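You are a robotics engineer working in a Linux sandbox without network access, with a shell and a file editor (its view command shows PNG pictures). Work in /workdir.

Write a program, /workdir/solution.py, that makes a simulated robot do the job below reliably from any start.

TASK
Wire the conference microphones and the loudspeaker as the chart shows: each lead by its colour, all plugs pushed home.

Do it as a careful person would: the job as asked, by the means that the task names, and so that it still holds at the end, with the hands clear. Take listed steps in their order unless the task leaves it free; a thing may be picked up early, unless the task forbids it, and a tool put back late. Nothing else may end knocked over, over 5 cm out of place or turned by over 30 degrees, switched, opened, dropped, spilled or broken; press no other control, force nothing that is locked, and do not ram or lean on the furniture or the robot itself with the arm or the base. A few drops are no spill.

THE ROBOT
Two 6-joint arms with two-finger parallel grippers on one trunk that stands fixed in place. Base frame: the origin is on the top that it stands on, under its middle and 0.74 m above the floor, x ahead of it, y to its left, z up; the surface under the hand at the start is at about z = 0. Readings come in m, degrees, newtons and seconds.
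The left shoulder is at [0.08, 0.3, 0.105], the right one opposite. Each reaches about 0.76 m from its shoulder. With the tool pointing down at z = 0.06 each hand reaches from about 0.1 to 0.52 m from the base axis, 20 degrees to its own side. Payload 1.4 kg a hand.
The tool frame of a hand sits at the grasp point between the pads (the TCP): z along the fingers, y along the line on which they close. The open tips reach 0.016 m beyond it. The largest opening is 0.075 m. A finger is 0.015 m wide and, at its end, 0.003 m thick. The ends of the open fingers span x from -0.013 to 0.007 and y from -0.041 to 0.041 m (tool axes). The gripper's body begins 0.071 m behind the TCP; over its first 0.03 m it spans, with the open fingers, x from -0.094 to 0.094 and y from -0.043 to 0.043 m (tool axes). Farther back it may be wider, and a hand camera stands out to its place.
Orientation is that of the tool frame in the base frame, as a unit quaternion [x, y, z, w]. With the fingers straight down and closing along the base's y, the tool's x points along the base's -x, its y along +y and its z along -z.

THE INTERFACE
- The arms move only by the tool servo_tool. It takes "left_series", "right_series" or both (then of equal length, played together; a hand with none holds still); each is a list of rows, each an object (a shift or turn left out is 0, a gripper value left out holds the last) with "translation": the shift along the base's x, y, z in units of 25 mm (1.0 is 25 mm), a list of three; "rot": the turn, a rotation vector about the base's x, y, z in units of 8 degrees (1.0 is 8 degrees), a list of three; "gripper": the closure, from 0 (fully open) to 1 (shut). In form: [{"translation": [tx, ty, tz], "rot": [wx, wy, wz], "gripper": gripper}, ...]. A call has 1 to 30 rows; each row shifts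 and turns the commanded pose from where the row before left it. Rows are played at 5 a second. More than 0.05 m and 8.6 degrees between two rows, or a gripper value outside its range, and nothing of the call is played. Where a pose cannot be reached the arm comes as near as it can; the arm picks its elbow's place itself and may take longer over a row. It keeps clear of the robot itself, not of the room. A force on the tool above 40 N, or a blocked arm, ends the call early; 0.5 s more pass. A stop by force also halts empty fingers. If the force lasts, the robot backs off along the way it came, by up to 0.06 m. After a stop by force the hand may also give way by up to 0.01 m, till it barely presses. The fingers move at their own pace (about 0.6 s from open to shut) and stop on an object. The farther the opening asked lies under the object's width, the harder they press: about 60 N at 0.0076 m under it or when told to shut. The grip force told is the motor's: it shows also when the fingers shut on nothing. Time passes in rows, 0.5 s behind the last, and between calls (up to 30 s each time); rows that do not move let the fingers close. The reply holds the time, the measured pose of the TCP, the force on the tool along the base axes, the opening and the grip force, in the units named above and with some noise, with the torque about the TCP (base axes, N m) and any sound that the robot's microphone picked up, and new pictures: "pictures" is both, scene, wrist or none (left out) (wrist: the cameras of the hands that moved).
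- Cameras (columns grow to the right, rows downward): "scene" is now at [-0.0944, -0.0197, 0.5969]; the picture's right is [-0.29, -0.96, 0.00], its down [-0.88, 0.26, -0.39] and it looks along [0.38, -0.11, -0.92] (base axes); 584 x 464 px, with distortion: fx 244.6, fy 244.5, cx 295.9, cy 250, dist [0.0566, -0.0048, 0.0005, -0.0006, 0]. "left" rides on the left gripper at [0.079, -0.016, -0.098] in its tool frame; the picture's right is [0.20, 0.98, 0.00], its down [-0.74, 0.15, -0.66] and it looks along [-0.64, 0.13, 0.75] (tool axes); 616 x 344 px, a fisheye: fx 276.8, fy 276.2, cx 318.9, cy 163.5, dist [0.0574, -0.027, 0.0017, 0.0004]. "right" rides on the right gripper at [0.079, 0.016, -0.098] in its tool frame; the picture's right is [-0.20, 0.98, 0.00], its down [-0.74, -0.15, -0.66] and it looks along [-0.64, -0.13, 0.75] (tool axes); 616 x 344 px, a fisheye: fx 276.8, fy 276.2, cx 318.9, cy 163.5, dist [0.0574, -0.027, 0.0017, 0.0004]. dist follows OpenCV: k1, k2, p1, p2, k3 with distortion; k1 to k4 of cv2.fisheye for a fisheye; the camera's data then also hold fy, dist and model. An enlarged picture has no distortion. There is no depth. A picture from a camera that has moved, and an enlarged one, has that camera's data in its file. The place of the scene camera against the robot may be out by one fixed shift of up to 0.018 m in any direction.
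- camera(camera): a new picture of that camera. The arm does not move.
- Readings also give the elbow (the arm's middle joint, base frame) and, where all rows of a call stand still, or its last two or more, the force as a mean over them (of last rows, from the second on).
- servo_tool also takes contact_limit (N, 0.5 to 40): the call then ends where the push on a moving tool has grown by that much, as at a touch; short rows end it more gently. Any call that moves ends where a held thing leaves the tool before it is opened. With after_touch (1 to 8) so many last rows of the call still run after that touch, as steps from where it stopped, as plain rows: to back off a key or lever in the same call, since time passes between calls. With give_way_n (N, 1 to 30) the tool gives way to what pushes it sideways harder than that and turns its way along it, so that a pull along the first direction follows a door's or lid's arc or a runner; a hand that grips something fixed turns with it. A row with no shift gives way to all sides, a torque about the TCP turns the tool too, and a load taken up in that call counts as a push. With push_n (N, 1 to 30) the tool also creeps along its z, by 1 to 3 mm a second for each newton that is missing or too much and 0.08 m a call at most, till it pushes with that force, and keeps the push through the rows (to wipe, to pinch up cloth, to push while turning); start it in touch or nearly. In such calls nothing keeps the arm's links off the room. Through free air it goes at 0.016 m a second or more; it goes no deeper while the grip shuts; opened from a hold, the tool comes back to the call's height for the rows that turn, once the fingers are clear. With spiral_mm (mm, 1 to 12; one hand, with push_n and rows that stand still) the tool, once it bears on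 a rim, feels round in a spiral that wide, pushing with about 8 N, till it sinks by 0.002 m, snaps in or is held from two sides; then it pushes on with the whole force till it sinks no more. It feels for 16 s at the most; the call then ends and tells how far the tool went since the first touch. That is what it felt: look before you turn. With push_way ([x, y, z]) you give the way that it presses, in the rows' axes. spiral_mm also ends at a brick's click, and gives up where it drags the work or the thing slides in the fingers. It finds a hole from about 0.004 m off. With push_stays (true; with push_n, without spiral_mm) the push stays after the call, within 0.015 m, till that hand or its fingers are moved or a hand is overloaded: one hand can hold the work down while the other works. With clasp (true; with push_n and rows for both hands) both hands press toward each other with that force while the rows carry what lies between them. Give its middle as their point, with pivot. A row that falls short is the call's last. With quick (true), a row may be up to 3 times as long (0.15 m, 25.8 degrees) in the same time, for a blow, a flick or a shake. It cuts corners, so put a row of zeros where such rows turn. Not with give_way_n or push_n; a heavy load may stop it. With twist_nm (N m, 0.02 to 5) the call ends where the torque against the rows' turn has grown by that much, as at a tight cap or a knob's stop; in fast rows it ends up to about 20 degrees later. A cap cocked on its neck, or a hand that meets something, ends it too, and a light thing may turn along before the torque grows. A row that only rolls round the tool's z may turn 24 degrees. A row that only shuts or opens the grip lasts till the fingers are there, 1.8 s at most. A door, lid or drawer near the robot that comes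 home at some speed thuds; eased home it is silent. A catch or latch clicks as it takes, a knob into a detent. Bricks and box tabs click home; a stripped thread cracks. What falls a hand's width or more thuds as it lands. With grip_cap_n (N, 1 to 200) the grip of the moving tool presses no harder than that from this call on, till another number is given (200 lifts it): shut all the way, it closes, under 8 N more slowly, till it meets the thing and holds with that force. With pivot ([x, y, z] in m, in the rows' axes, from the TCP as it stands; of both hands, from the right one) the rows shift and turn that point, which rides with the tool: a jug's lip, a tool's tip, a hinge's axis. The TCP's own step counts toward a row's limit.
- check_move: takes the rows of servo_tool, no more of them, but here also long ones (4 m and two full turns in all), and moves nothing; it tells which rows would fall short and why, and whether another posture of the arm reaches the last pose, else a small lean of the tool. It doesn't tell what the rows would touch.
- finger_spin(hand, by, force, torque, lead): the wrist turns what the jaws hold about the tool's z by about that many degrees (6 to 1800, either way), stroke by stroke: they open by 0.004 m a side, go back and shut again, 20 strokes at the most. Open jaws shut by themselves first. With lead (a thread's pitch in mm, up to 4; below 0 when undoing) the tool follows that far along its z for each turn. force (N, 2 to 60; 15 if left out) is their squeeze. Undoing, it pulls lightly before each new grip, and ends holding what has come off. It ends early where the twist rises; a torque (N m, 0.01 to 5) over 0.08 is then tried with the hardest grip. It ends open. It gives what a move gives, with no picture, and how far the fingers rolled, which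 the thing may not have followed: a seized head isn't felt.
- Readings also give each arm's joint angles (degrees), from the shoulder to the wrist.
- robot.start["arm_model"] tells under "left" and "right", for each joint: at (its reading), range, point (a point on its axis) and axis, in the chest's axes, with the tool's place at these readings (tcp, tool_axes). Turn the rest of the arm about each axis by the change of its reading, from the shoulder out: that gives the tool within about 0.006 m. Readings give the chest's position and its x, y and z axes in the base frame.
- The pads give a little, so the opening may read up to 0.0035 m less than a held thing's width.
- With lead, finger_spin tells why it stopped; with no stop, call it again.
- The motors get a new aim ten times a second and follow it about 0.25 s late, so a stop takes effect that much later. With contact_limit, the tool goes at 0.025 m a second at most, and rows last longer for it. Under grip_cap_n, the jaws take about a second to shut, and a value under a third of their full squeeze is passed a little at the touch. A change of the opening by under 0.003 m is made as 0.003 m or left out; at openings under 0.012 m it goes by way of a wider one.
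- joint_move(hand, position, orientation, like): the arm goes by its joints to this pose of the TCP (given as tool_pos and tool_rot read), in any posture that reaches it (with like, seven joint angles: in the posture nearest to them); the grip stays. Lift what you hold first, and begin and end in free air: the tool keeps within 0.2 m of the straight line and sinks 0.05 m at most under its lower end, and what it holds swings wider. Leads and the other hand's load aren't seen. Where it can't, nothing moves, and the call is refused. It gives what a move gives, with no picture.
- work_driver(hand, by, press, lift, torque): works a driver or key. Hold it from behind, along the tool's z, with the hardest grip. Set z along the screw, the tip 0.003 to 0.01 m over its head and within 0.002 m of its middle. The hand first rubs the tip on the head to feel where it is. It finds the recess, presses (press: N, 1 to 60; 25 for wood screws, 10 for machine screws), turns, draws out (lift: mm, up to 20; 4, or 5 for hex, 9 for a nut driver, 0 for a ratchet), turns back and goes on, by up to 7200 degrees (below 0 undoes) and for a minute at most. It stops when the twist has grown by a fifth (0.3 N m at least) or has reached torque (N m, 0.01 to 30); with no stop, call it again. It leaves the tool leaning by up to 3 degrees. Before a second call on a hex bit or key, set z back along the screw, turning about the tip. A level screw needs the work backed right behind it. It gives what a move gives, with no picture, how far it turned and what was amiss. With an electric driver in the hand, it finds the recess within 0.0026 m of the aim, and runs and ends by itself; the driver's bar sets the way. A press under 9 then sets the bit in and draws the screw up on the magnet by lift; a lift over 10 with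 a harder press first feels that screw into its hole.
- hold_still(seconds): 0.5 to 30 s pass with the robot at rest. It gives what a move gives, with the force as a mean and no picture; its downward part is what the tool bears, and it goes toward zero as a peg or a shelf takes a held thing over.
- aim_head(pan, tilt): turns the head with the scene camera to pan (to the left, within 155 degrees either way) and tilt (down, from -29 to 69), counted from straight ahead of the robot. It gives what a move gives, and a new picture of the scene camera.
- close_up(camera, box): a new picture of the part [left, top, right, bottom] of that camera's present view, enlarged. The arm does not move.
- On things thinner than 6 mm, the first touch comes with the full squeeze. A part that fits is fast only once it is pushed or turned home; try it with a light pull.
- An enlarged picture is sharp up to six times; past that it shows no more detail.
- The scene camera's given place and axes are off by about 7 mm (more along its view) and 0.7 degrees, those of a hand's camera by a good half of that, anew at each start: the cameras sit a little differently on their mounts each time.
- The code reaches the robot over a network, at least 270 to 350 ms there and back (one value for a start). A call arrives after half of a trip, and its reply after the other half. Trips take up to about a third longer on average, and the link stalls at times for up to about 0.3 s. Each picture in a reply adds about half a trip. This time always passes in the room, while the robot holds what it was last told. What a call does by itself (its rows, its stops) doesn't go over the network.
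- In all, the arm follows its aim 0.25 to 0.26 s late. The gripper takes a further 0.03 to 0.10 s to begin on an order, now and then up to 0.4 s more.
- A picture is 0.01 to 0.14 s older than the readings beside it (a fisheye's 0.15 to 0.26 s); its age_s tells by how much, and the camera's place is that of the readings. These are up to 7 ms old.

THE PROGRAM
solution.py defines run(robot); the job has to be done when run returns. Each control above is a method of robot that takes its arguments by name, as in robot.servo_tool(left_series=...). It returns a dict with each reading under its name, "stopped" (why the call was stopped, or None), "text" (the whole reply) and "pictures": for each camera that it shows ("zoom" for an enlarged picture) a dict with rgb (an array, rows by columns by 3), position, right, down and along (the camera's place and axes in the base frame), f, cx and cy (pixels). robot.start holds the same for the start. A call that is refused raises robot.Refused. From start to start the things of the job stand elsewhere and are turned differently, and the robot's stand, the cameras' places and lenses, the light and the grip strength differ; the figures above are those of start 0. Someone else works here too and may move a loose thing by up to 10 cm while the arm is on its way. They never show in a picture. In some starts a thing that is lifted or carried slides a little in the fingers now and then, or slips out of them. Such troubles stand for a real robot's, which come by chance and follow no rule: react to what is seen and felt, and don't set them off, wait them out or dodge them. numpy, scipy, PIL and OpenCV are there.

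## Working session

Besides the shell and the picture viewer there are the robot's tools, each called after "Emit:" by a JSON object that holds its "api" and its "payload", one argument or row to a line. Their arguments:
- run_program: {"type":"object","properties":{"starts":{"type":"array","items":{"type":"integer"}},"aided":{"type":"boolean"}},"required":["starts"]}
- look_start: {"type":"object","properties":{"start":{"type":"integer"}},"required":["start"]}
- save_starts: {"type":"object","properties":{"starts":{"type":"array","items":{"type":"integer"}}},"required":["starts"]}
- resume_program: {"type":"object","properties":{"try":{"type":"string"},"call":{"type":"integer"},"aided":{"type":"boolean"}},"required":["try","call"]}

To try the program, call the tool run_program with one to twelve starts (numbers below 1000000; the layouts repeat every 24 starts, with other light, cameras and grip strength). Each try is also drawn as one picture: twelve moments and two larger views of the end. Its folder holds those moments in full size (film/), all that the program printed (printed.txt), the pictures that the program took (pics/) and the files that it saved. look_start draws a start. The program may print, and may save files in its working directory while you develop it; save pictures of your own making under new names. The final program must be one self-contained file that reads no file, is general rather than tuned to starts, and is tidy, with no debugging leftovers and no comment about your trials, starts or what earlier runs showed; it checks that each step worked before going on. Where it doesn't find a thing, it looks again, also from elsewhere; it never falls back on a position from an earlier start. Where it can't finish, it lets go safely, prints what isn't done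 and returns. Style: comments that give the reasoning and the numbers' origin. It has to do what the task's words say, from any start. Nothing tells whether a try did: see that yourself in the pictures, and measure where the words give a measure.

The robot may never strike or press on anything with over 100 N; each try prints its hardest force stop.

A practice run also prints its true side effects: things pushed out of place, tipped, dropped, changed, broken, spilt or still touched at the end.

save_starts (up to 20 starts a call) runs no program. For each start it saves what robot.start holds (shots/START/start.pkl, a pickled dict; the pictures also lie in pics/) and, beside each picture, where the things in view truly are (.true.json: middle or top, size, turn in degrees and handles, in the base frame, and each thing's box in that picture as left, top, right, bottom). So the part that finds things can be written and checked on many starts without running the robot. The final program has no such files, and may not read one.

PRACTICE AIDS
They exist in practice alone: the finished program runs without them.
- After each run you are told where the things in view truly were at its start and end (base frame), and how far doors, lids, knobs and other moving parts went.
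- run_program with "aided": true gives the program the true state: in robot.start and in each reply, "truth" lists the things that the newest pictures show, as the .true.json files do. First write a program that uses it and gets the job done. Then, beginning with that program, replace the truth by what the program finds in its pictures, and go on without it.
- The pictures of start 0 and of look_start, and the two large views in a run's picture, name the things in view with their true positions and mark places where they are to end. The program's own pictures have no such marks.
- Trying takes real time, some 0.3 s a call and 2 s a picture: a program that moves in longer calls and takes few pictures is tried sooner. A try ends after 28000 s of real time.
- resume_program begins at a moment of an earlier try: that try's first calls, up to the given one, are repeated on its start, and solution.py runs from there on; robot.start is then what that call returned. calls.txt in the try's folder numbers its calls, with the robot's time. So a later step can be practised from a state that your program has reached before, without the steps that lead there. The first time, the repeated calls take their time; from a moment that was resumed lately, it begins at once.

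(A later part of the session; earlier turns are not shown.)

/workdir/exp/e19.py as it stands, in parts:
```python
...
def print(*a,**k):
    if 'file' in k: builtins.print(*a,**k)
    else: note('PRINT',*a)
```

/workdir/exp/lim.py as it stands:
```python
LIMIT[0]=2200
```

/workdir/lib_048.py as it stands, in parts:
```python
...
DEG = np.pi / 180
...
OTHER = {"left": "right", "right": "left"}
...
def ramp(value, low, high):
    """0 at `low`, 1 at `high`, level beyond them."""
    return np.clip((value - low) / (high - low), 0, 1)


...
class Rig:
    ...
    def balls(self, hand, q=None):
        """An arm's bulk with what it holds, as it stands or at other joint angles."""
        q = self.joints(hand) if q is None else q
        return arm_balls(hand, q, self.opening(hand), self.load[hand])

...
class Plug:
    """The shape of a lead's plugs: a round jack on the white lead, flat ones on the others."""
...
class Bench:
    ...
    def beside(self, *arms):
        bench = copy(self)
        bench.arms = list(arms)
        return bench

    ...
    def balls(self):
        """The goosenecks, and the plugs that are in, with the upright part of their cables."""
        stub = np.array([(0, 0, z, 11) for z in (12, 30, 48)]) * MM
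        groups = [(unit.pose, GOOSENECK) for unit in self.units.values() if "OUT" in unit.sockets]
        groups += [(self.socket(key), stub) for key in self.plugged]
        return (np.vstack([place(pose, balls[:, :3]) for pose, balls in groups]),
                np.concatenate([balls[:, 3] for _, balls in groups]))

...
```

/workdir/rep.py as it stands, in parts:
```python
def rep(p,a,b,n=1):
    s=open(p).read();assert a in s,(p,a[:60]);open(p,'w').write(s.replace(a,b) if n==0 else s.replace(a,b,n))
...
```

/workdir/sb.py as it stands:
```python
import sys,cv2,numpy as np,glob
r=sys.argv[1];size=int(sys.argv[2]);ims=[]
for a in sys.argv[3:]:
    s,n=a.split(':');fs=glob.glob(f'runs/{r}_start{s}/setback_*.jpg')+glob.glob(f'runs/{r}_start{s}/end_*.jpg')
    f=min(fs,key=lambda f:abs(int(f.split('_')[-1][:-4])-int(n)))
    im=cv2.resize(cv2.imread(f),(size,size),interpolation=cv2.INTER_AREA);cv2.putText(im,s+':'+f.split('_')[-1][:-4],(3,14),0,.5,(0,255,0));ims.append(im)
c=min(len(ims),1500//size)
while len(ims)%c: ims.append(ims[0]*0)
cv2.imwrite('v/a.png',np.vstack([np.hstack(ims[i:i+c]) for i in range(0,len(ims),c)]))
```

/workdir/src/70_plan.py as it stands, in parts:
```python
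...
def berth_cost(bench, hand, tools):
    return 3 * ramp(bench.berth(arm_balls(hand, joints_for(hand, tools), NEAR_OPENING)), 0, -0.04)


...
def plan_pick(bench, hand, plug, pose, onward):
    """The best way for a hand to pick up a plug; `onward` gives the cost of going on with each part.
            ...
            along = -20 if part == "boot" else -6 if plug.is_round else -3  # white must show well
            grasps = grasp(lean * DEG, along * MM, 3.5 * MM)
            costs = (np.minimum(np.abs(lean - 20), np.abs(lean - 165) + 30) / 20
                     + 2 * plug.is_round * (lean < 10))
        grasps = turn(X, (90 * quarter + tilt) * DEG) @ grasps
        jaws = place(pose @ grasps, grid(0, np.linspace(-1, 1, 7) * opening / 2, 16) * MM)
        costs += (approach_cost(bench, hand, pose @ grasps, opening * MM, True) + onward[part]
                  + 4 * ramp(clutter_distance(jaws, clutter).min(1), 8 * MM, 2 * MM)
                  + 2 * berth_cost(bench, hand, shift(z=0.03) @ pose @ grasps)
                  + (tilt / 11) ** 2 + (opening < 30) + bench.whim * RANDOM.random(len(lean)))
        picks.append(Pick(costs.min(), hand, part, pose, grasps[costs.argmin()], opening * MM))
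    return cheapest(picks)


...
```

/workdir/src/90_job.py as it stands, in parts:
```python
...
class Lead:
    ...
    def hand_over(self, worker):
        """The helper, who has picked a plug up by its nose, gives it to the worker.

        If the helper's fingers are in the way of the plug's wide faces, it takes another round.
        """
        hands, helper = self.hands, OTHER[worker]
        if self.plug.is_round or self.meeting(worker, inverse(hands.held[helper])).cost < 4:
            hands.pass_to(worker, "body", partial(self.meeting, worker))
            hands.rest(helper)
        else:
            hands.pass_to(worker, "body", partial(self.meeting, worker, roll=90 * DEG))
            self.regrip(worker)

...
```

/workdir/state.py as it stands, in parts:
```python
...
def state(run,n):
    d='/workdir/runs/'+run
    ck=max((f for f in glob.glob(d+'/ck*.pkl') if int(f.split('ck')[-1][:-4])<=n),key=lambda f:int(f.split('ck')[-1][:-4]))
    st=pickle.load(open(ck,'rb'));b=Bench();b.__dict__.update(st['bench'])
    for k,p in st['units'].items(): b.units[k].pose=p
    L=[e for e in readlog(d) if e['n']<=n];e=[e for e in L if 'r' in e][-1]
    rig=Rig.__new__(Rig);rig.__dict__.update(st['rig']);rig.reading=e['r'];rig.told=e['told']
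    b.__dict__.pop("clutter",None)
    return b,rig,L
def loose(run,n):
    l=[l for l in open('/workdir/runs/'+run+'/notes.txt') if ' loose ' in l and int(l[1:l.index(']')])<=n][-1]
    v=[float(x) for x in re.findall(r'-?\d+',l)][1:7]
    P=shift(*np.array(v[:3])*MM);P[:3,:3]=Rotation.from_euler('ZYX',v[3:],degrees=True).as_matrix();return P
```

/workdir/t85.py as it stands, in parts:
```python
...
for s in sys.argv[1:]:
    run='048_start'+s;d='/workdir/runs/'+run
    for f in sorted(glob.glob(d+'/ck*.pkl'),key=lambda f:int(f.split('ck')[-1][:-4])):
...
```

```bash
cd /workdir; cat > p.py <<'E'
from rep import *
rep('src/70_plan.py','return 3 * ramp(bench.berth','return ramp(bench.berth')
rep('src/70_plan.py','+ 2 * berth_cost','+ 5 * berth_cost')
rep('src/90_job.py','.cost < 4:','.cost < 5:')
E
python p.py; echo 'LIMIT[0]=2500' > exp/lim.py; ./build.sh; python chk.py | grep -v 'long' | head; cat > t86.py <<'E'
# replan all recorded picks, old against new
from state import *
import lib_048 as old,sys
for s in sys.argv[1:]:
    run='048_start'+s
    for l in open('/workdir/runs/'+run+'/notes.txt'):
        if 'CONNECT' in l: col=l.split()[2]
        if '] pick ' in l:
            n=int(l[1:l.index(']')]);hand,part=l.split()[2:4]
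            if part!='nose': continue
            b,rig,L=state(run,n);b.whim=0;b=b.beside(rig.balls(OTHER[hand]));P=loose(run,n);o=[]
            b.leads=dict(b.leads);b.leads[col]=np.zeros((1,3))
            for m in (old,lib):
                p=m.plan_pick(b,hand,Plug(col),P,{part:0});T=P@p.grasp
                o.append('%.1f tilt %.0f'%(p.cost,np.arcsin(T[2,1])/DEG))
            if p.cost>1: print(s,n,hand,o)
E
python t86.py 480 486 490 500 503; ./build.sh exp/dbg.py exp/e19.py exp/lim.py
```

```text
undefined set()
unused {'_', '__init__'} set()
attrs {'fun', 'query', 'product', 'equations', 'default_rng', 'Refused'}
480 187 left ['5.2 tilt 0', '5.2 tilt 0']
480 295 right ['3.4 tilt 0', '3.4 tilt 0']
480 453 left ['5.4 tilt -22', 'inf tilt -20']
480 614 left ['inf tilt -25', '2.8 tilt -19']
486 90 right ['1.8 tilt 11', '1.8 tilt 11']
486 209 left ['1.7 tilt 0', '1.7 tilt 0']
486 425 left ['10.9 tilt 18', '15.1 tilt 12']
486 444 left ['10.8 tilt 18', '15.0 tilt 12']
486 479 left ['10.6 tilt 18', '14.8 tilt 12']
486 612 left ['7.4 tilt 5', '12.4 tilt 5']
490 184 right ['4.0 tilt 0', '4.0 tilt 0']
490 405 right ['1.7 tilt 0', '1.7 tilt 0']
500 80 right ['4.6 tilt 22', '8.6 tilt 16']
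500 106 right ['4.4 tilt 22', '7.0 tilt 16']
500 204 right ['2.8 tilt 0', '2.8 tilt 0']
500 324 right ['3.6 tilt 22', '4.2 tilt 10']
500 472 right ['2.3 tilt 15', '2.1 tilt 9']
500 608 right ['4.6 tilt 0', '4.3 tilt 6']
503 249 right ['4.6 tilt 12', '4.6 tilt 12']
503 276 right ['2.6 tilt 9', '2.6 tilt 9']
503 298 right ['3.7 tilt 11', '3.7 tilt 17']
503 322 right ['3.7 tilt 10', '3.7 tilt 10']
503 344 right ['inf tilt -24', '11.2 tilt 18']
503 372 right ['4.6 tilt 11', '3.9 tilt 5']
503 453 right ['1.6 tilt 1', '1.6 tilt 1']
503 475 right ['2.4 tilt 0', '2.9 tilt 0']
503 506 right ['2.4 tilt 0', '3.3 tilt 0']
503 659 right ['5.9 tilt -12', '5.6 tilt -6']
503 788 right ['9.5 tilt 14', '5.4 tilt 20']
```

Emit:
{"api": "run_program", "payload": {
  "starts": [722,725,727,728,733,734,735,736,737,738,739,741]
}}

```text
start 722: the program ran to its end; ended at 1274 s after 498 calls; force stops 0; side effects: none; picture: runs/049_start722/film.png
truly, at the start (base frame, m): white lead middle [0.197, 0.165, 0.004]; white plug middle [0.26, 0.239, 0.008], turned -62.0 degrees; white plug middle [0.295, 0.177, 0.007], turned -62.0 degrees; red lead middle [0.208, 0.093, 0.005]; red plug middle [0.303, 0.108, 0.008], turned -103.0 degrees; red plug middle [0.287, 0.038, 0.008], turned -103.0 degrees; blue lead middle [0.221, -0.103, 0.003]; blue plug middle [0.29, -0.036, 0.008], turned -68.0 degrees; blue plug middle [0.317, -0.103, 0.008], turned -68.0 degrees; yellow lead middle [0.247, -0.295, 0.003]; yellow plug middle [0.343, -0.308, 0.008], turned -120.0 degrees; yellow plug middle [0.307, -0.37, 0.008], turned -120.0 degrees; loudspeaker middle [0.459, 0.308, 0.076], turned -86.0 degrees; clerk microphone middle [0.485, -0.35, 0.115], turned -92.0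 degrees; guest microphone middle [0.458, -0.197, 0.115], turned -84.0 degrees; control unit middle [0.46, 0.141, 0.021], turned -87.0 degrees
truly, at the end (base frame, m): white lead middle [0.432, 0.217, 0.101]; white plug middle [0.429, 0.196, 0.047], turned 53.0 degrees; white plug middle [0.43, 0.306, 0.047], turned -101.0 degrees; red lead middle [0.452, 0.008, 0.099]; red plug middle [0.434, -0.016, 0.055], turned 180.0 degrees; red plug middle [0.433, 0.084, 0.055], turned 2.0 degrees; blue lead middle [0.44, -0.092, 0.102]; blue plug middle [0.425, -0.166, 0.055], turned -174.0 degrees; blue plug middle [0.434, -0.084, 0.055], turned 0.0 degrees; yellow lead middle [0.461, -0.281, 0.109]; yellow plug middle [0.432, -0.234, 0.055], turned 5.0 degrees; yellow plug middle [0.457, -0.315, 0.055], turned 178.0 degrees; loudspeaker middle [0.459, 0.308, 0.076], turned -86.0 degrees; guest microphone middle [0.458, -0.197, 0.115], turned -84.0 degrees; clerk microphone middle [0.485, -0.35, 0.115], turned -92.0 degrees; control unit middle [0.46, 0.141, 0.021], turned -87.0 degrees

start 725: the program ran to its end; ended at 1159 s after 446 calls; force stops 0; side effects: none; picture: runs/049_start725/film.png
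truly, at the start (base frame, m): white lead middle [0.224, 0.293, 0.003]; white plug middle [0.32, 0.313, 0.008], turned -100.0 degrees; white plug middle [0.308, 0.242, 0.008], turned -99.0 degrees; red lead middle [0.249, 0.106, 0.003]; red plug middle [0.344, 0.125, 0.008], turned -100.0 degrees; red plug middle [0.331, 0.054, 0.008], turned -100.0 degrees; blue lead middle [0.204, -0.133, 0.005]; blue plug middle [0.278, -0.071, 0.008], turned -73.0 degrees; blue plug middle [0.3, -0.141, 0.008], turned -73.0 degrees; yellow lead middle [0.247, -0.227, 0.003]; yellow plug middle [0.344, -0.23, 0.008], turned -114.0 degrees; yellow plug middle [0.314, -0.296, 0.008], turned -114.0 degrees; loudspeaker middle [0.484, 0.304, 0.076], turned -94.0 degrees; clerk microphone middle [0.456, -0.344, 0.115], turned -91.0 degrees; control unit middle [0.463, 0.13, 0.021], turned -90.0 degrees; guest microphone middle [0.463, -0.2, 0.115], turned -90.0 degrees
truly, at the end (base frame, m): white lead middle [0.443, 0.229, 0.089]; white plug middle [0.434, 0.186, 0.047], turned 65.0 degrees; white plug middle [0.455, 0.307, 0.047], turned 54.0 degrees; red lead middle [0.436, 0.047, 0.092]; red plug middle [0.431, -0.021, 0.055], turned -2.0 degrees; red plug middle [0.434, 0.074, 0.055], turned -179.0 degrees; blue lead middle [0.438, -0.098, 0.111]; blue plug middle [0.434, -0.166, 0.055], turned -180.0 degrees; blue plug middle [0.429, -0.089, 0.055], turned -2.0 degrees; yellow lead middle [0.44, -0.24, 0.086]; yellow plug middle [0.428, -0.31, 0.055], turned 179.0 degrees; yellow plug middle [0.434, -0.234, 0.055], turned 0.0 degrees; loudspeaker middle [0.484, 0.304, 0.076], turned -94.0 degrees; clerk microphone middle [0.456, -0.344, 0.115], turned -91.0 degrees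; guest microphone middle [0.463, -0.2, 0.115], turned -90.0 degrees; control unit middle [0.463, 0.13, 0.021], turned -90.0 degrees

start 727: the program ran to its end; ended at 1346 s after 502 calls; force stops 0; side effects: none; picture: runs/049_start727/film.png
truly, at the start (base frame, m): white lead middle [0.164, 0.186, 0.004]; white plug middle [0.248, 0.244, 0.008], turned -75.0 degrees; white plug middle [0.26, 0.161, 0.007], turned -83.0 degrees; red lead middle [0.224, 0.069, 0.005]; red plug middle [0.306, 0.125, 0.008], turned -76.0 degrees; red plug middle [0.317, 0.054, 0.008], turned -77.0 degrees; blue lead middle [0.22, -0.061, 0.004]; blue plug middle [0.317, -0.053, 0.008], turned -105.0 degrees; blue plug middle [0.296, -0.121, 0.008], turned -107.0 degrees; yellow lead middle [0.244, -0.2, 0.003]; yellow plug middle [0.34, -0.21, 0.008], turned -118.0 degrees; yellow plug middle [0.307, -0.273, 0.008], turned -118.0 degrees; loudspeaker middle [0.457, 0.293, 0.076], turned -88.0 degrees; clerk microphone middle [0.487, -0.349, 0.115], turned -98.0 degrees; guest microphone middle [0.456, -0.197, 0.115], turned -87.0 degrees; control unit middle [0.463, 0.13, 0.021], turned -90.0 degrees
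truly, at the end (base frame, m): white lead middle [0.442, 0.218, 0.082]; white plug middle [0.428, 0.292, 0.047], turned -134.0 degrees; white plug middle [0.434, 0.186, 0.047], turned 75.0 degrees; red lead middle [0.443, 0.003, 0.099]; red plug middle [0.431, -0.019, 0.055], turned 176.0 degrees; red plug middle [0.434, 0.074, 0.055], turned 0.0 degrees; blue lead middle [0.46, -0.113, 0.121]; blue plug middle [0.425, -0.164, 0.055], turned 2.0 degrees; blue plug middle [0.427, -0.087, 0.055], turned -3.0 degrees; yellow lead middle [0.465, -0.245, 0.114]; yellow plug middle [0.463, -0.311, 0.055], turned 172.0 degrees; yellow plug middle [0.428, -0.232, 0.055], turned 3.0 degrees; loudspeaker middle [0.457, 0.293, 0.076], turned -88.0 degrees; guest microphone middle [0.455, -0.197, 0.115], turned -87.0 degrees; clerk microphone middle [0.487, -0.349, 0.115], turned -98.0 degrees; control unit middle [0.463, 0.13, 0.021], turned -90.0 degrees

start 728: the program ran to its end; ended at 1237 s after 487 calls; force stops 0; side effects: none; picture: runs/049_start728/film.png
truly, at the start (base frame, m): white lead middle [0.199, 0.259, 0.003]; white plug middle [0.295, 0.289, 0.008], turned -93.0 degrees; white plug middle [0.286, 0.22, 0.008], turned -93.0 degrees; red lead middle [0.206, 0.115, 0.003]; red plug middle [0.301, 0.138, 0.008], turned -98.0 degrees; red plug middle [0.288, 0.067, 0.008], turned -98.0 degrees; blue lead middle [0.21, -0.177, 0.003]; blue plug middle [0.266, -0.098, 0.008], turned -57.0 degrees; blue plug middle [0.305, -0.158, 0.008], turned -59.0 degrees; yellow lead middle [0.166, -0.253, 0.004]; yellow plug middle [0.262, -0.247, 0.008], turned -109.0 degrees; yellow plug middle [0.24, -0.316, 0.008], turned -107.0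 degrees; loudspeaker middle [0.476, 0.295, 0.076], turned -83.0 degrees; clerk microphone middle [0.46, -0.35, 0.115], turned -101.0 degrees; control unit middle [0.463, 0.13, 0.021], turned -90.0 degrees; guest microphone middle [0.463, -0.2, 0.115], turned -90.0 degrees
truly, at the end (base frame, m): white lead middle [0.457, 0.226, 0.113]; white plug middle [0.447, 0.292, 0.047], turned 59.0 degrees; white plug middle [0.434, 0.186, 0.047], turned 63.0 degrees; red lead middle [0.434, 0.002, 0.107]; red plug middle [0.422, -0.017, 0.055], turned 179.0 degrees; red plug middle [0.434, 0.074, 0.055], turned 0.0 degrees; blue lead middle [0.455, -0.102, 0.106]; blue plug middle [0.421, -0.085, 0.055], turned 179.0 degrees; blue plug middle [0.434, -0.166, 0.055], turned 1.0 degrees; yellow lead middle [0.455, -0.25, 0.089]; yellow plug middle [0.434, -0.234, 0.055], turned 0.0 degrees; yellow plug middle [0.438, -0.311, 0.055], turned -11.0 degrees; loudspeaker middle [0.476, 0.295, 0.076], turned -83.0 degrees; clerk microphone middle [0.46, -0.35, 0.115], turned -101.0 degrees; guest microphone middle [0.463, -0.2, 0.115], turned -90.0 degrees; control unit middle [0.463, 0.13, 0.021], turned -90.0 degrees

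start 733: the program ran to its end; ended at 1275 s after 495 calls; force stops 0; side effects: none; picture: runs/049_start733/film.png
truly, at the start (base frame, m): white lead middle [0.183, 0.195, 0.003]; white plug middle [0.26, 0.254, 0.008], turned -74.0 degrees; white plug middle [0.28, 0.185, 0.008], turned -74.0 degrees; red lead middle [0.232, 0.039, 0.003]; red plug middle [0.325, 0.065, 0.008], turned -96.0 degrees; red plug middle [0.317, -0.007, 0.008], turned -96.0 degrees; blue lead middle [0.205, -0.136, 0.003]; blue plug middle [0.29, -0.09, 0.008], turned -83.0 degrees; blue plug middle [0.298, -0.162, 0.008], turned -83.0 degrees; yellow lead middle [0.172, -0.336, 0.003]; yellow plug middle [0.244, -0.271, 0.008], turned -70.0 degrees; yellow plug middle [0.269, -0.338, 0.008], turned -70.0 degrees; loudspeaker middle [0.472, 0.291, 0.076], turned -94.0 degrees; clerk microphone middle [0.462, -0.347, 0.115], turned -97.0 degrees; guest microphone middle [0.45, -0.193, 0.115], turned -93.0 degrees; control unit middle [0.46, 0.125, 0.021], turned -92.0 degrees
truly, at the end (base frame, m): white lead middle [0.445, 0.23, 0.09]; white plug middle [0.442, 0.293, 0.047], turned -132.0 degrees; white plug middle [0.433, 0.182, 0.047], turned 92.0 degrees; red lead middle [0.447, -0.001, 0.11]; red plug middle [0.431, -0.012, 0.055], turned 174.0 degrees; red plug middle [0.43, 0.07, 0.055], turned -2.0 degrees; blue lead middle [0.456, -0.133, 0.095]; blue plug middle [0.424, -0.08, 0.055], turned -6.0 degrees; blue plug middle [0.423, -0.158, 0.055], turned -3.0 degrees; yellow lead middle [0.434, -0.272, 0.136]; yellow plug middle [0.438, -0.31, 0.055], turned 172.0 degrees; yellow plug middle [0.42, -0.225, 0.055], turned 177.0 degrees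; loudspeaker middle [0.472, 0.291, 0.076], turned -94.0 degrees; clerk microphone middle [0.462, -0.347, 0.115], turned -97.0 degrees; guest microphone middle [0.45, -0.193, 0.115], turned -93.0 degrees; control unit middle [0.46, 0.125, 0.021], turned -92.0 degrees

start 734: the program ran to its end; ended at 1207 s after 497 calls; force stops 0; side effects: none; picture: runs/049_start734/film.png
truly, at the start (base frame, m): white lead middle [0.195, 0.192, 0.003]; white plug middle [0.281, 0.239, 0.008], turned -83.0 degrees; white plug middle [0.289, 0.167, 0.008], turned -83.0 degrees; red lead middle [0.239, 0.032, 0.003]; red plug middle [0.331, 0.064, 0.008], turned -93.0 degrees; red plug middle [0.327, -0.008, 0.008], turned -93.0 degrees; blue lead middle [0.24, -0.241, 0.003]; blue plug middle [0.311, -0.179, 0.008], turned -65.0 degrees; blue plug middle [0.341, -0.245, 0.008], turned -65.0 degrees; yellow lead middle [0.172, -0.331, 0.003]; yellow plug middle [0.268, -0.32, 0.008], turned -106.0 degrees; yellow plug middle [0.249, -0.389, 0.008], turned -106.0 degrees; loudspeaker middle [0.459, 0.253, 0.076], turned -93.0 degrees; guest microphone middle [0.463, -0.25, 0.115], turned -90.0 degrees; clerk microphone middle [0.475, -0.41, 0.115], turned -104.0 degrees; control unit middle [0.464, 0.075, 0.021], turned -91.0 degrees
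truly, at the end (base frame, m): white lead middle [0.457, 0.167, 0.096]; white plug middle [0.43, 0.254, 0.047], turned 152.0 degrees; white plug middle [0.436, 0.132, 0.047], turned 66.0 degrees; red lead middle [0.436, -0.003, 0.096]; red plug middle [0.427, -0.061, 0.055], turned -178.0 degrees; red plug middle [0.433, 0.02, 0.055], turned 179.0 degrees; blue lead middle [0.446, -0.19, 0.122]; blue plug middle [0.434, -0.216, 0.055], turned 0.0 degrees; blue plug middle [0.429, -0.129, 0.055], turned 2.0 degrees; yellow lead middle [0.473, -0.356, 0.092]; yellow plug middle [0.434, -0.284, 0.055], turned 0.0 degrees; yellow plug middle [0.454, -0.37, 0.055], turned -14.0 degrees; loudspeaker middle [0.459, 0.253, 0.076], turned -93.0 degrees; guest microphone middle [0.463, -0.25, 0.115], turned -90.0 degrees; clerk microphone middle [0.474, -0.41, 0.115], turned -104.0 degrees; chair microphone middle [0.457, -0.093, 0.115], turned -88.0 degrees

start 735: the program ran to its end; ended at 1306 s after 532 calls; force stops 0; side effects: none; picture: runs/049_start735/film.png
truly, at the start (base frame, m): white lead middle [0.233, 0.225, 0.003]; white plug middle [0.295, 0.301, 0.008], turned -61.0 degrees; white plug middle [0.33, 0.238, 0.008], turned -61.0 degrees; red lead middle [0.246, 0.132, 0.005]; red plug middle [0.328, 0.184, 0.008], turned -80.0 degrees; red plug middle [0.341, 0.112, 0.008], turned -79.0 degrees; blue lead middle [0.197, -0.117, 0.003]; blue plug middle [0.263, -0.046, 0.008], turned -65.0 degrees; blue plug middle [0.294, -0.111, 0.008], turned -64.0 degrees; yellow lead middle [0.213, -0.348, 0.003]; yellow plug middle [0.264, -0.266, 0.008], turned -54.0 degrees; yellow plug middle [0.306, -0.324, 0.008], turned -54.0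 degrees; loudspeaker middle [0.454, 0.297, 0.076], turned -89.0 degrees; clerk microphone middle [0.497, -0.346, 0.115], turned -94.0 degrees; guest microphone middle [0.463, -0.2, 0.115], turned -90.0 degrees; control unit middle [0.456, 0.139, 0.021], turned -88.0 degrees
truly, at the end (base frame, m): white lead middle [0.444, 0.227, 0.105]; white plug middle [0.425, 0.297, 0.047], turned 45.0 degrees; white plug middle [0.425, 0.194, 0.047], turned 80.0 degrees; red lead middle [0.425, 0.053, 0.089]; red plug middle [0.425, -0.014, 0.055], turned 0.0 degrees; red plug middle [0.429, 0.082, 0.055], turned -178.0 degrees; blue lead middle [0.437, -0.093, 0.106]; blue plug middle [0.434, -0.166, 0.055], turned -180.0 degrees; blue plug middle [0.426, -0.082, 0.055], turned 0.0 degrees; yellow lead middle [0.477, -0.293, 0.12]; yellow plug middle [0.47, -0.31, 0.055], turned -4.0 degrees; yellow plug middle [0.434, -0.234, 0.055], turned 0.0 degrees; loudspeaker middle [0.454, 0.297, 0.076], turned -89.0 degrees; guest microphone middle [0.463, -0.2, 0.115], turned -90.0 degrees; clerk microphone middle [0.496, -0.346, 0.115], turned -94.0 degrees; control unit middle [0.456, 0.139, 0.021], turned -88.0 degrees

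start 736: the program ran to its end; ended at 1378 s after 565 calls; force stops 0; side effects: none; picture: runs/049_start736/film.png
truly, at the start (base frame, m): white lead middle [0.181, 0.198, 0.003]; white plug middle [0.271, 0.236, 0.008], turned -89.0 degrees; white plug middle [0.272, 0.164, 0.008], turned -89.0 degrees; red lead middle [0.219, 0.009, 0.003]; red plug middle [0.296, 0.068, 0.008], turned -74.0 degrees; red plug middle [0.315, -0.001, 0.008], turned -74.0 degrees; blue lead middle [0.198, -0.147, 0.004]; blue plug middle [0.251, -0.068, 0.008], turned -55.0 degrees; blue plug middle [0.295, -0.125, 0.008], turned -55.0 degrees; yellow lead middle [0.191, -0.23, 0.004]; yellow plug middle [0.286, -0.214, 0.008], turned -103.0 degrees; yellow plug middle [0.27, -0.285, 0.008], turned -103.0 degrees; loudspeaker middle [0.455, 0.305, 0.076], turned -93.0 degrees; clerk microphone middle [0.479, -0.358, 0.115], turned -100.0 degrees; guest microphone middle [0.463, -0.2, 0.115], turned -90.0 degrees; control unit middle [0.463, 0.13, 0.021], turned -90.0 degrees
truly, at the end (base frame, m): white lead middle [0.458, 0.229, 0.106]; white plug middle [0.426, 0.306, 0.047], turned 128.0 degrees; white plug middle [0.434, 0.186, 0.047], turned 60.0 degrees; red lead middle [0.432, 0.047, 0.091]; red plug middle [0.433, -0.02, 0.055], turned -1.0 degrees; red plug middle [0.434, 0.074, 0.055], turned -180.0 degrees; blue lead middle [0.444, -0.128, 0.095]; blue plug middle [0.434, -0.166, 0.055], turned 0.0 degrees; blue plug middle [0.433, -0.088, 0.055], turned 0.0 degrees; yellow lead middle [0.472, -0.296, 0.125]; yellow plug middle [0.456, -0.32, 0.055], turned -11.0 degrees; yellow plug middle [0.435, -0.234, 0.055], turned 0.0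 degrees; loudspeaker middle [0.455, 0.305, 0.076], turned -93.0 degrees; guest microphone middle [0.463, -0.2, 0.115], turned -90.0 degrees; clerk microphone middle [0.479, -0.358, 0.115], turned -100.0 degrees; control unit middle [0.463, 0.13, 0.021], turned -90.0 degrees

start 737: the program ran to its end; ended at 1227 s after 512 calls; force stops 0; side effects: none; picture: runs/049_start737/film.png
truly, at the start (base frame, m): white lead middle [0.19, 0.102, 0.003]; white plug middle [0.258, 0.172, 0.008], turned -65.0 degrees; white plug middle [0.288, 0.107, 0.008], turned -65.0 degrees; red lead middle [0.233, -0.005, 0.003]; red plug middle [0.333, 0.031, 0.008], turned -120.0 degrees; red plug middle [0.296, -0.031, 0.008], turned -120.0 degrees; blue lead middle [0.214, -0.218, 0.003]; blue plug middle [0.26, -0.133, 0.008], turned -50.0 degrees; blue plug middle [0.306, -0.189, 0.008], turned -50.0 degrees; yellow lead middle [0.194, -0.435, 0.003]; yellow plug middle [0.281, -0.392, 0.008], turned -86.0 degrees; yellow plug middle [0.286, -0.464, 0.008], turned -86.0 degrees; loudspeaker middle [0.466, 0.196, 0.076], turned -81.0 degrees; guest microphone middle [0.449, -0.291, 0.115], turned -87.0 degrees; chair microphone middle [0.463, -0.15, 0.115], turned -90.0 degrees; clerk microphone middle [0.456, -0.449, 0.115], turned -91.0 degrees
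truly, at the end (base frame, m): white lead middle [0.447, 0.127, 0.077]; white plug middle [0.437, 0.192, 0.047], turned -60.0 degrees; white plug middle [0.434, 0.086, 0.047], turned 76.0 degrees; red lead middle [0.456, -0.053, 0.103]; red plug middle [0.434, -0.116, 0.055], turned 179.0 degrees; red plug middle [0.434, -0.026, 0.055], turned -180.0 degrees; blue lead middle [0.458, -0.199, 0.107]; blue plug middle [0.434, -0.184, 0.055], turned 180.0 degrees; blue plug middle [0.418, -0.258, 0.055], turned 4.0 degrees; yellow lead middle [0.449, -0.372, 0.134]; yellow plug middle [0.427, -0.415, 0.055], turned -1.0 degrees; yellow plug middle [0.422, -0.327, 0.055], turned 3.0 degrees; guest microphone middle [0.449, -0.291, 0.115], turned -87.0 degrees; loudspeaker middle [0.466, 0.196, 0.076], turned -81.0 degrees; clerk microphone middle [0.456, -0.449, 0.115], turned -91.0 degrees; chair microphone middle [0.463, -0.15, 0.115], turned -90.0 degrees

start 738: the program ran to its end; ended at 1262 s after 502 calls; force stops 0; side effects: none; picture: runs/049_start738/film.png
truly, at the start (base frame, m): white lead middle [0.189, 0.271, 0.003]; white plug middle [0.27, 0.326, 0.008], turned -77.0 degrees; white plug middle [0.286, 0.256, 0.008], turned -77.0 degrees; red lead middle [0.215, 0.091, 0.003]; red plug middle [0.307, 0.122, 0.008], turned -93.0 degrees; red plug middle [0.303, 0.05, 0.008], turned -93.0 degrees; blue lead middle [0.231, -0.117, 0.007]; blue plug middle [0.3, -0.037, 0.008], turned -58.0 degrees; blue plug middle [0.338, -0.098, 0.008], turned -58.0 degrees; yellow lead middle [0.183, -0.167, 0.003]; yellow plug middle [0.28, -0.177, 0.008], turned -118.0 degrees; yellow plug middle [0.246, -0.24, 0.008], turned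 -118.0 degrees; loudspeaker middle [0.468, 0.351, 0.076], turned -91.0 degrees; guest microphone middle [0.463, -0.15, 0.115], turned -90.0 degrees; clerk microphone middle [0.471, -0.297, 0.115], turned -88.0 degrees; control unit middle [0.463, 0.18, 0.021], turned -90.0 degrees
truly, at the end (base frame, m): white lead middle [0.441, 0.292, 0.091]; white plug middle [0.439, 0.351, 0.047], turned -68.0 degrees; white plug middle [0.434, 0.236, 0.048], turned 92.0 degrees; red lead middle [0.463, 0.101, 0.104]; red plug middle [0.434, 0.124, 0.055], turned -180.0 degrees; red plug middle [0.424, 0.041, 0.055], turned -2.0 degrees; blue lead middle [0.443, -0.04, 0.118]; blue plug middle [0.434, -0.116, 0.055], turned 180.0 degrees; blue plug middle [0.421, -0.027, 0.055], turned -3.0 degrees; yellow lead middle [0.469, -0.24, 0.09]; yellow plug middle [0.434, -0.184, 0.055], turned 0.0 degrees; yellow plug middle [0.441, -0.264, 0.055], turned 3.0 degrees; loudspeaker middle [0.468, 0.351, 0.076], turned -91.0 degrees; clerk microphone middle [0.471, -0.297, 0.115], turned -88.0 degrees; control unit middle [0.463, 0.18, 0.021], turned -90.0 degrees; guest microphone middle [0.463, -0.15, 0.115], turned -90.0 degrees

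start 739: the program ran to its end; ended at 1308 s after 525 calls; force stops 0; side effects: none; picture: runs/049_start739/film.png
truly, at the start (base frame, m): white lead middle [0.164, 0.146, 0.003]; white plug middle [0.251, 0.191, 0.008], turned -84.0 degrees; white plug middle [0.259, 0.12, 0.008], turned -84.0 degrees; red lead middle [0.215, -0.019, 0.004]; red plug middle [0.301, 0.024, 0.008], turned -85.0 degrees; red plug middle [0.308, -0.047, 0.008], turned -87.0 degrees; blue lead middle [0.197, -0.148, 0.006]; blue plug middle [0.292, -0.141, 0.008], turned -108.0 degrees; blue plug middle [0.273, -0.21, 0.008], turned -108.0 degrees; yellow lead middle [0.207, -0.334, 0.003]; yellow plug middle [0.297, -0.3, 0.008], turned -91.0 degrees; yellow plug middle [0.296, -0.372, 0.008], turned -91.0 degrees; loudspeaker middle [0.474, 0.257, 0.076], turned -93.0 degrees; guest microphone middle [0.455, -0.253, 0.115], turned -93.0 degrees; clerk microphone middle [0.474, -0.409, 0.115], turned -90.0 degrees; control unit middle [0.463, 0.08, 0.021], turned -90.0 degrees
truly, at the end (base frame, m): white lead middle [0.438, 0.194, 0.082]; white plug middle [0.434, 0.136, 0.047], turned 74.0 degrees; white plug middle [0.445, 0.258, 0.047], turned 64.0 degrees; red lead middle [0.443, -0.038, 0.091]; red plug middle [0.434, 0.024, 0.055], turned 0.0 degrees; red plug middle [0.434, -0.066, 0.055], turned 0.0 degrees; blue lead middle [0.448, -0.145, 0.11]; blue plug middle [0.428, -0.217, 0.055], turned 177.0 degrees; blue plug middle [0.434, -0.134, 0.055], turned 0.0 degrees; yellow lead middle [0.457, -0.333, 0.113]; yellow plug middle [0.444, -0.375, 0.055], turned 0.0 degrees; yellow plug middle [0.424, -0.285, 0.055], turned 177.0 degrees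; loudspeaker middle [0.474, 0.257, 0.076], turned -93.0 degrees; guest microphone middle [0.455, -0.253, 0.115], turned -93.0 degrees; clerk microphone middle [0.473, -0.409, 0.115], turned -90.0 degrees; chair microphone middle [0.463, -0.1, 0.115], turned -90.0 degrees

start 741: the program ran to its end; ended at 1216 s after 492 calls; force stops 0; side effects: none; picture: runs/049_start741/film.png
truly, at the start (base frame, m): white lead middle [0.268, 0.424, 0.003]; white plug middle [0.366, 0.429, 0.008], turned -109.0 degrees; white plug middle [0.343, 0.36, 0.008], turned -109.0 degrees; red lead middle [0.254, 0.085, 0.003]; red plug middle [0.303, 0.169, 0.008], turned -52.0 degrees; red plug middle [0.347, 0.112, 0.008], turned -52.0 degrees; blue lead middle [0.245, -0.088, 0.003]; blue plug middle [0.324, -0.033, 0.008], turned -77.0 degrees; blue plug middle [0.341, -0.103, 0.008], turned -77.0 degrees; yellow lead middle [0.194, -0.27, 0.003]; yellow plug middle [0.252, -0.192, 0.008], turned -58.0 degrees; yellow plug middle [0.289, -0.254, 0.008], turned -58.0 degrees; control unit middle [0.463, 0.23, 0.021], turned -90.0 degrees; clerk microphone middle [0.482, -0.248, 0.115], turned -97.0 degrees; loudspeaker middle [0.504, 0.41, 0.076], turned -71.0 degrees; guest microphone middle [0.463, -0.1, 0.115], turned -90.0 degrees
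truly, at the end (base frame, m): white lead middle [0.475, 0.318, 0.098]; white plug middle [0.477, 0.4, 0.047], turned 79.0 degrees; white plug middle [0.434, 0.286, 0.047], turned 68.0 degrees; red lead middle [0.44, 0.104, 0.077]; red plug middle [0.435, 0.174, 0.055], turned 0.0 degrees; red plug middle [0.434, 0.084, 0.055], turned 180.0 degrees; blue lead middle [0.449, -0.017, 0.095]; blue plug middle [0.434, 0.016, 0.055], turned 179.0 degrees; blue plug middle [0.434, -0.066, 0.055], turned -180.0 degrees; yellow lead middle [0.464, -0.2, 0.084]; yellow plug middle [0.457, -0.211, 0.055], turned -7.0 degrees; yellow plug middle [0.434, -0.134, 0.055], turned 180.0 degrees; control unit middle [0.463, 0.23, 0.021], turned -90.0 degrees; loudspeaker middle [0.504, 0.41, 0.076], turned -71.0 degrees; clerk microphone middle [0.481, -0.248, 0.115], turned -96.0 degrees; guest microphone middle [0.463, -0.1, 0.115], turned -90.0 degrees
```

```bash
cd /workdir; cp -r src src_v10; cp lib.py lib_049.py; for d in runs/049_start*; do echo "${d: -3} snaps $(grep -c "heard': '[^']*snap" $d/notes.txt) other: $(grep -o "heard': '[^']*'" $d/notes.txt | grep -v "'snap'" | tr '\n' ' ') leant $(grep -c leant $d/notes.txt)"; grep -e RETRY -e PRINT -e leant $d/notes.txt | grep -v 'press<' | cut -c1-150; done; python sb.py 049 370 $(for s in 722 725 727 728 733 734 735 736 737 738 739 741; do echo $s:999; done)
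```

```text
722 snaps 8 other:  leant 0
[73] RETRY the red plug cannot be got at @ pick_up<fetch_far_end<connect<work<run
[81] RETRY the red plug cannot be got at @ pick_up<fetch_far_end<connect<work<run
725 snaps 8 other:  leant 0
727 snaps 8 other:  leant 0
[181] RETRY no loose blue plug is in sight @ loose_plugs<fetch_far_end<connect<work<run
[308] RETRY the right hand shut on 0.0 mm, not on a plug's nose @ take<pick<pick_up<fetch_far_end<connect
[429] RETRY no loose yellow plug is in sight @ loose_plugs<fetch_far_end<connect<work<run
728 snaps 8 other:  leant 0
733 snaps 8 other:  leant 0
[75] RETRY no loose red plug is in sight @ loose_plugs<fetch_far_end<connect<work<run
[83] RETRY the red plug cannot be got at @ pick_up<fetch_far_end<connect<work<run
734 snaps 8 other:  leant 0
[179] RETRY the blue plug cannot be got at @ pick_up<fetch_far_end<connect<work<run
[376] RETRY stopped in row 7 (right hand): the held thing left the tool; the commanded pose is now the @ glide<pick<pick_up<fetch<connect
[377] PRINT Setback with the yellow lead: stopped in row 7 (right hand): the held thing left the tool; the commanded pose is now the measured one
735 snaps 8 other:  leant 0
[310] RETRY the left hand does not get to the plug @ close_in<meet<pass_to<regrip<fetch
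736 snaps 8 other:  leant 1
[133] EXTRA None {'the right forearm leant on something, up to 5 N': ''}
[210] RETRY the blue plug cannot be got at @ pick_up<fetch_far_end<connect<work<run
[349] RETRY the right hand does not get to the plug @ close_in<pick<pick_up<fetch_far_end<connect
737 snaps 8 other:  leant 0
738 snaps 8 other:  leant 0
[198] RETRY the blue plug cannot be got at @ pick_up<fetch_far_end<connect<work<run
739 snaps 8 other:  leant 0
[214] RETRY the blue plug cannot be got at @ pick_up<fetch_far_end<connect<work<run
741 snaps 8 other:  leant 0
```

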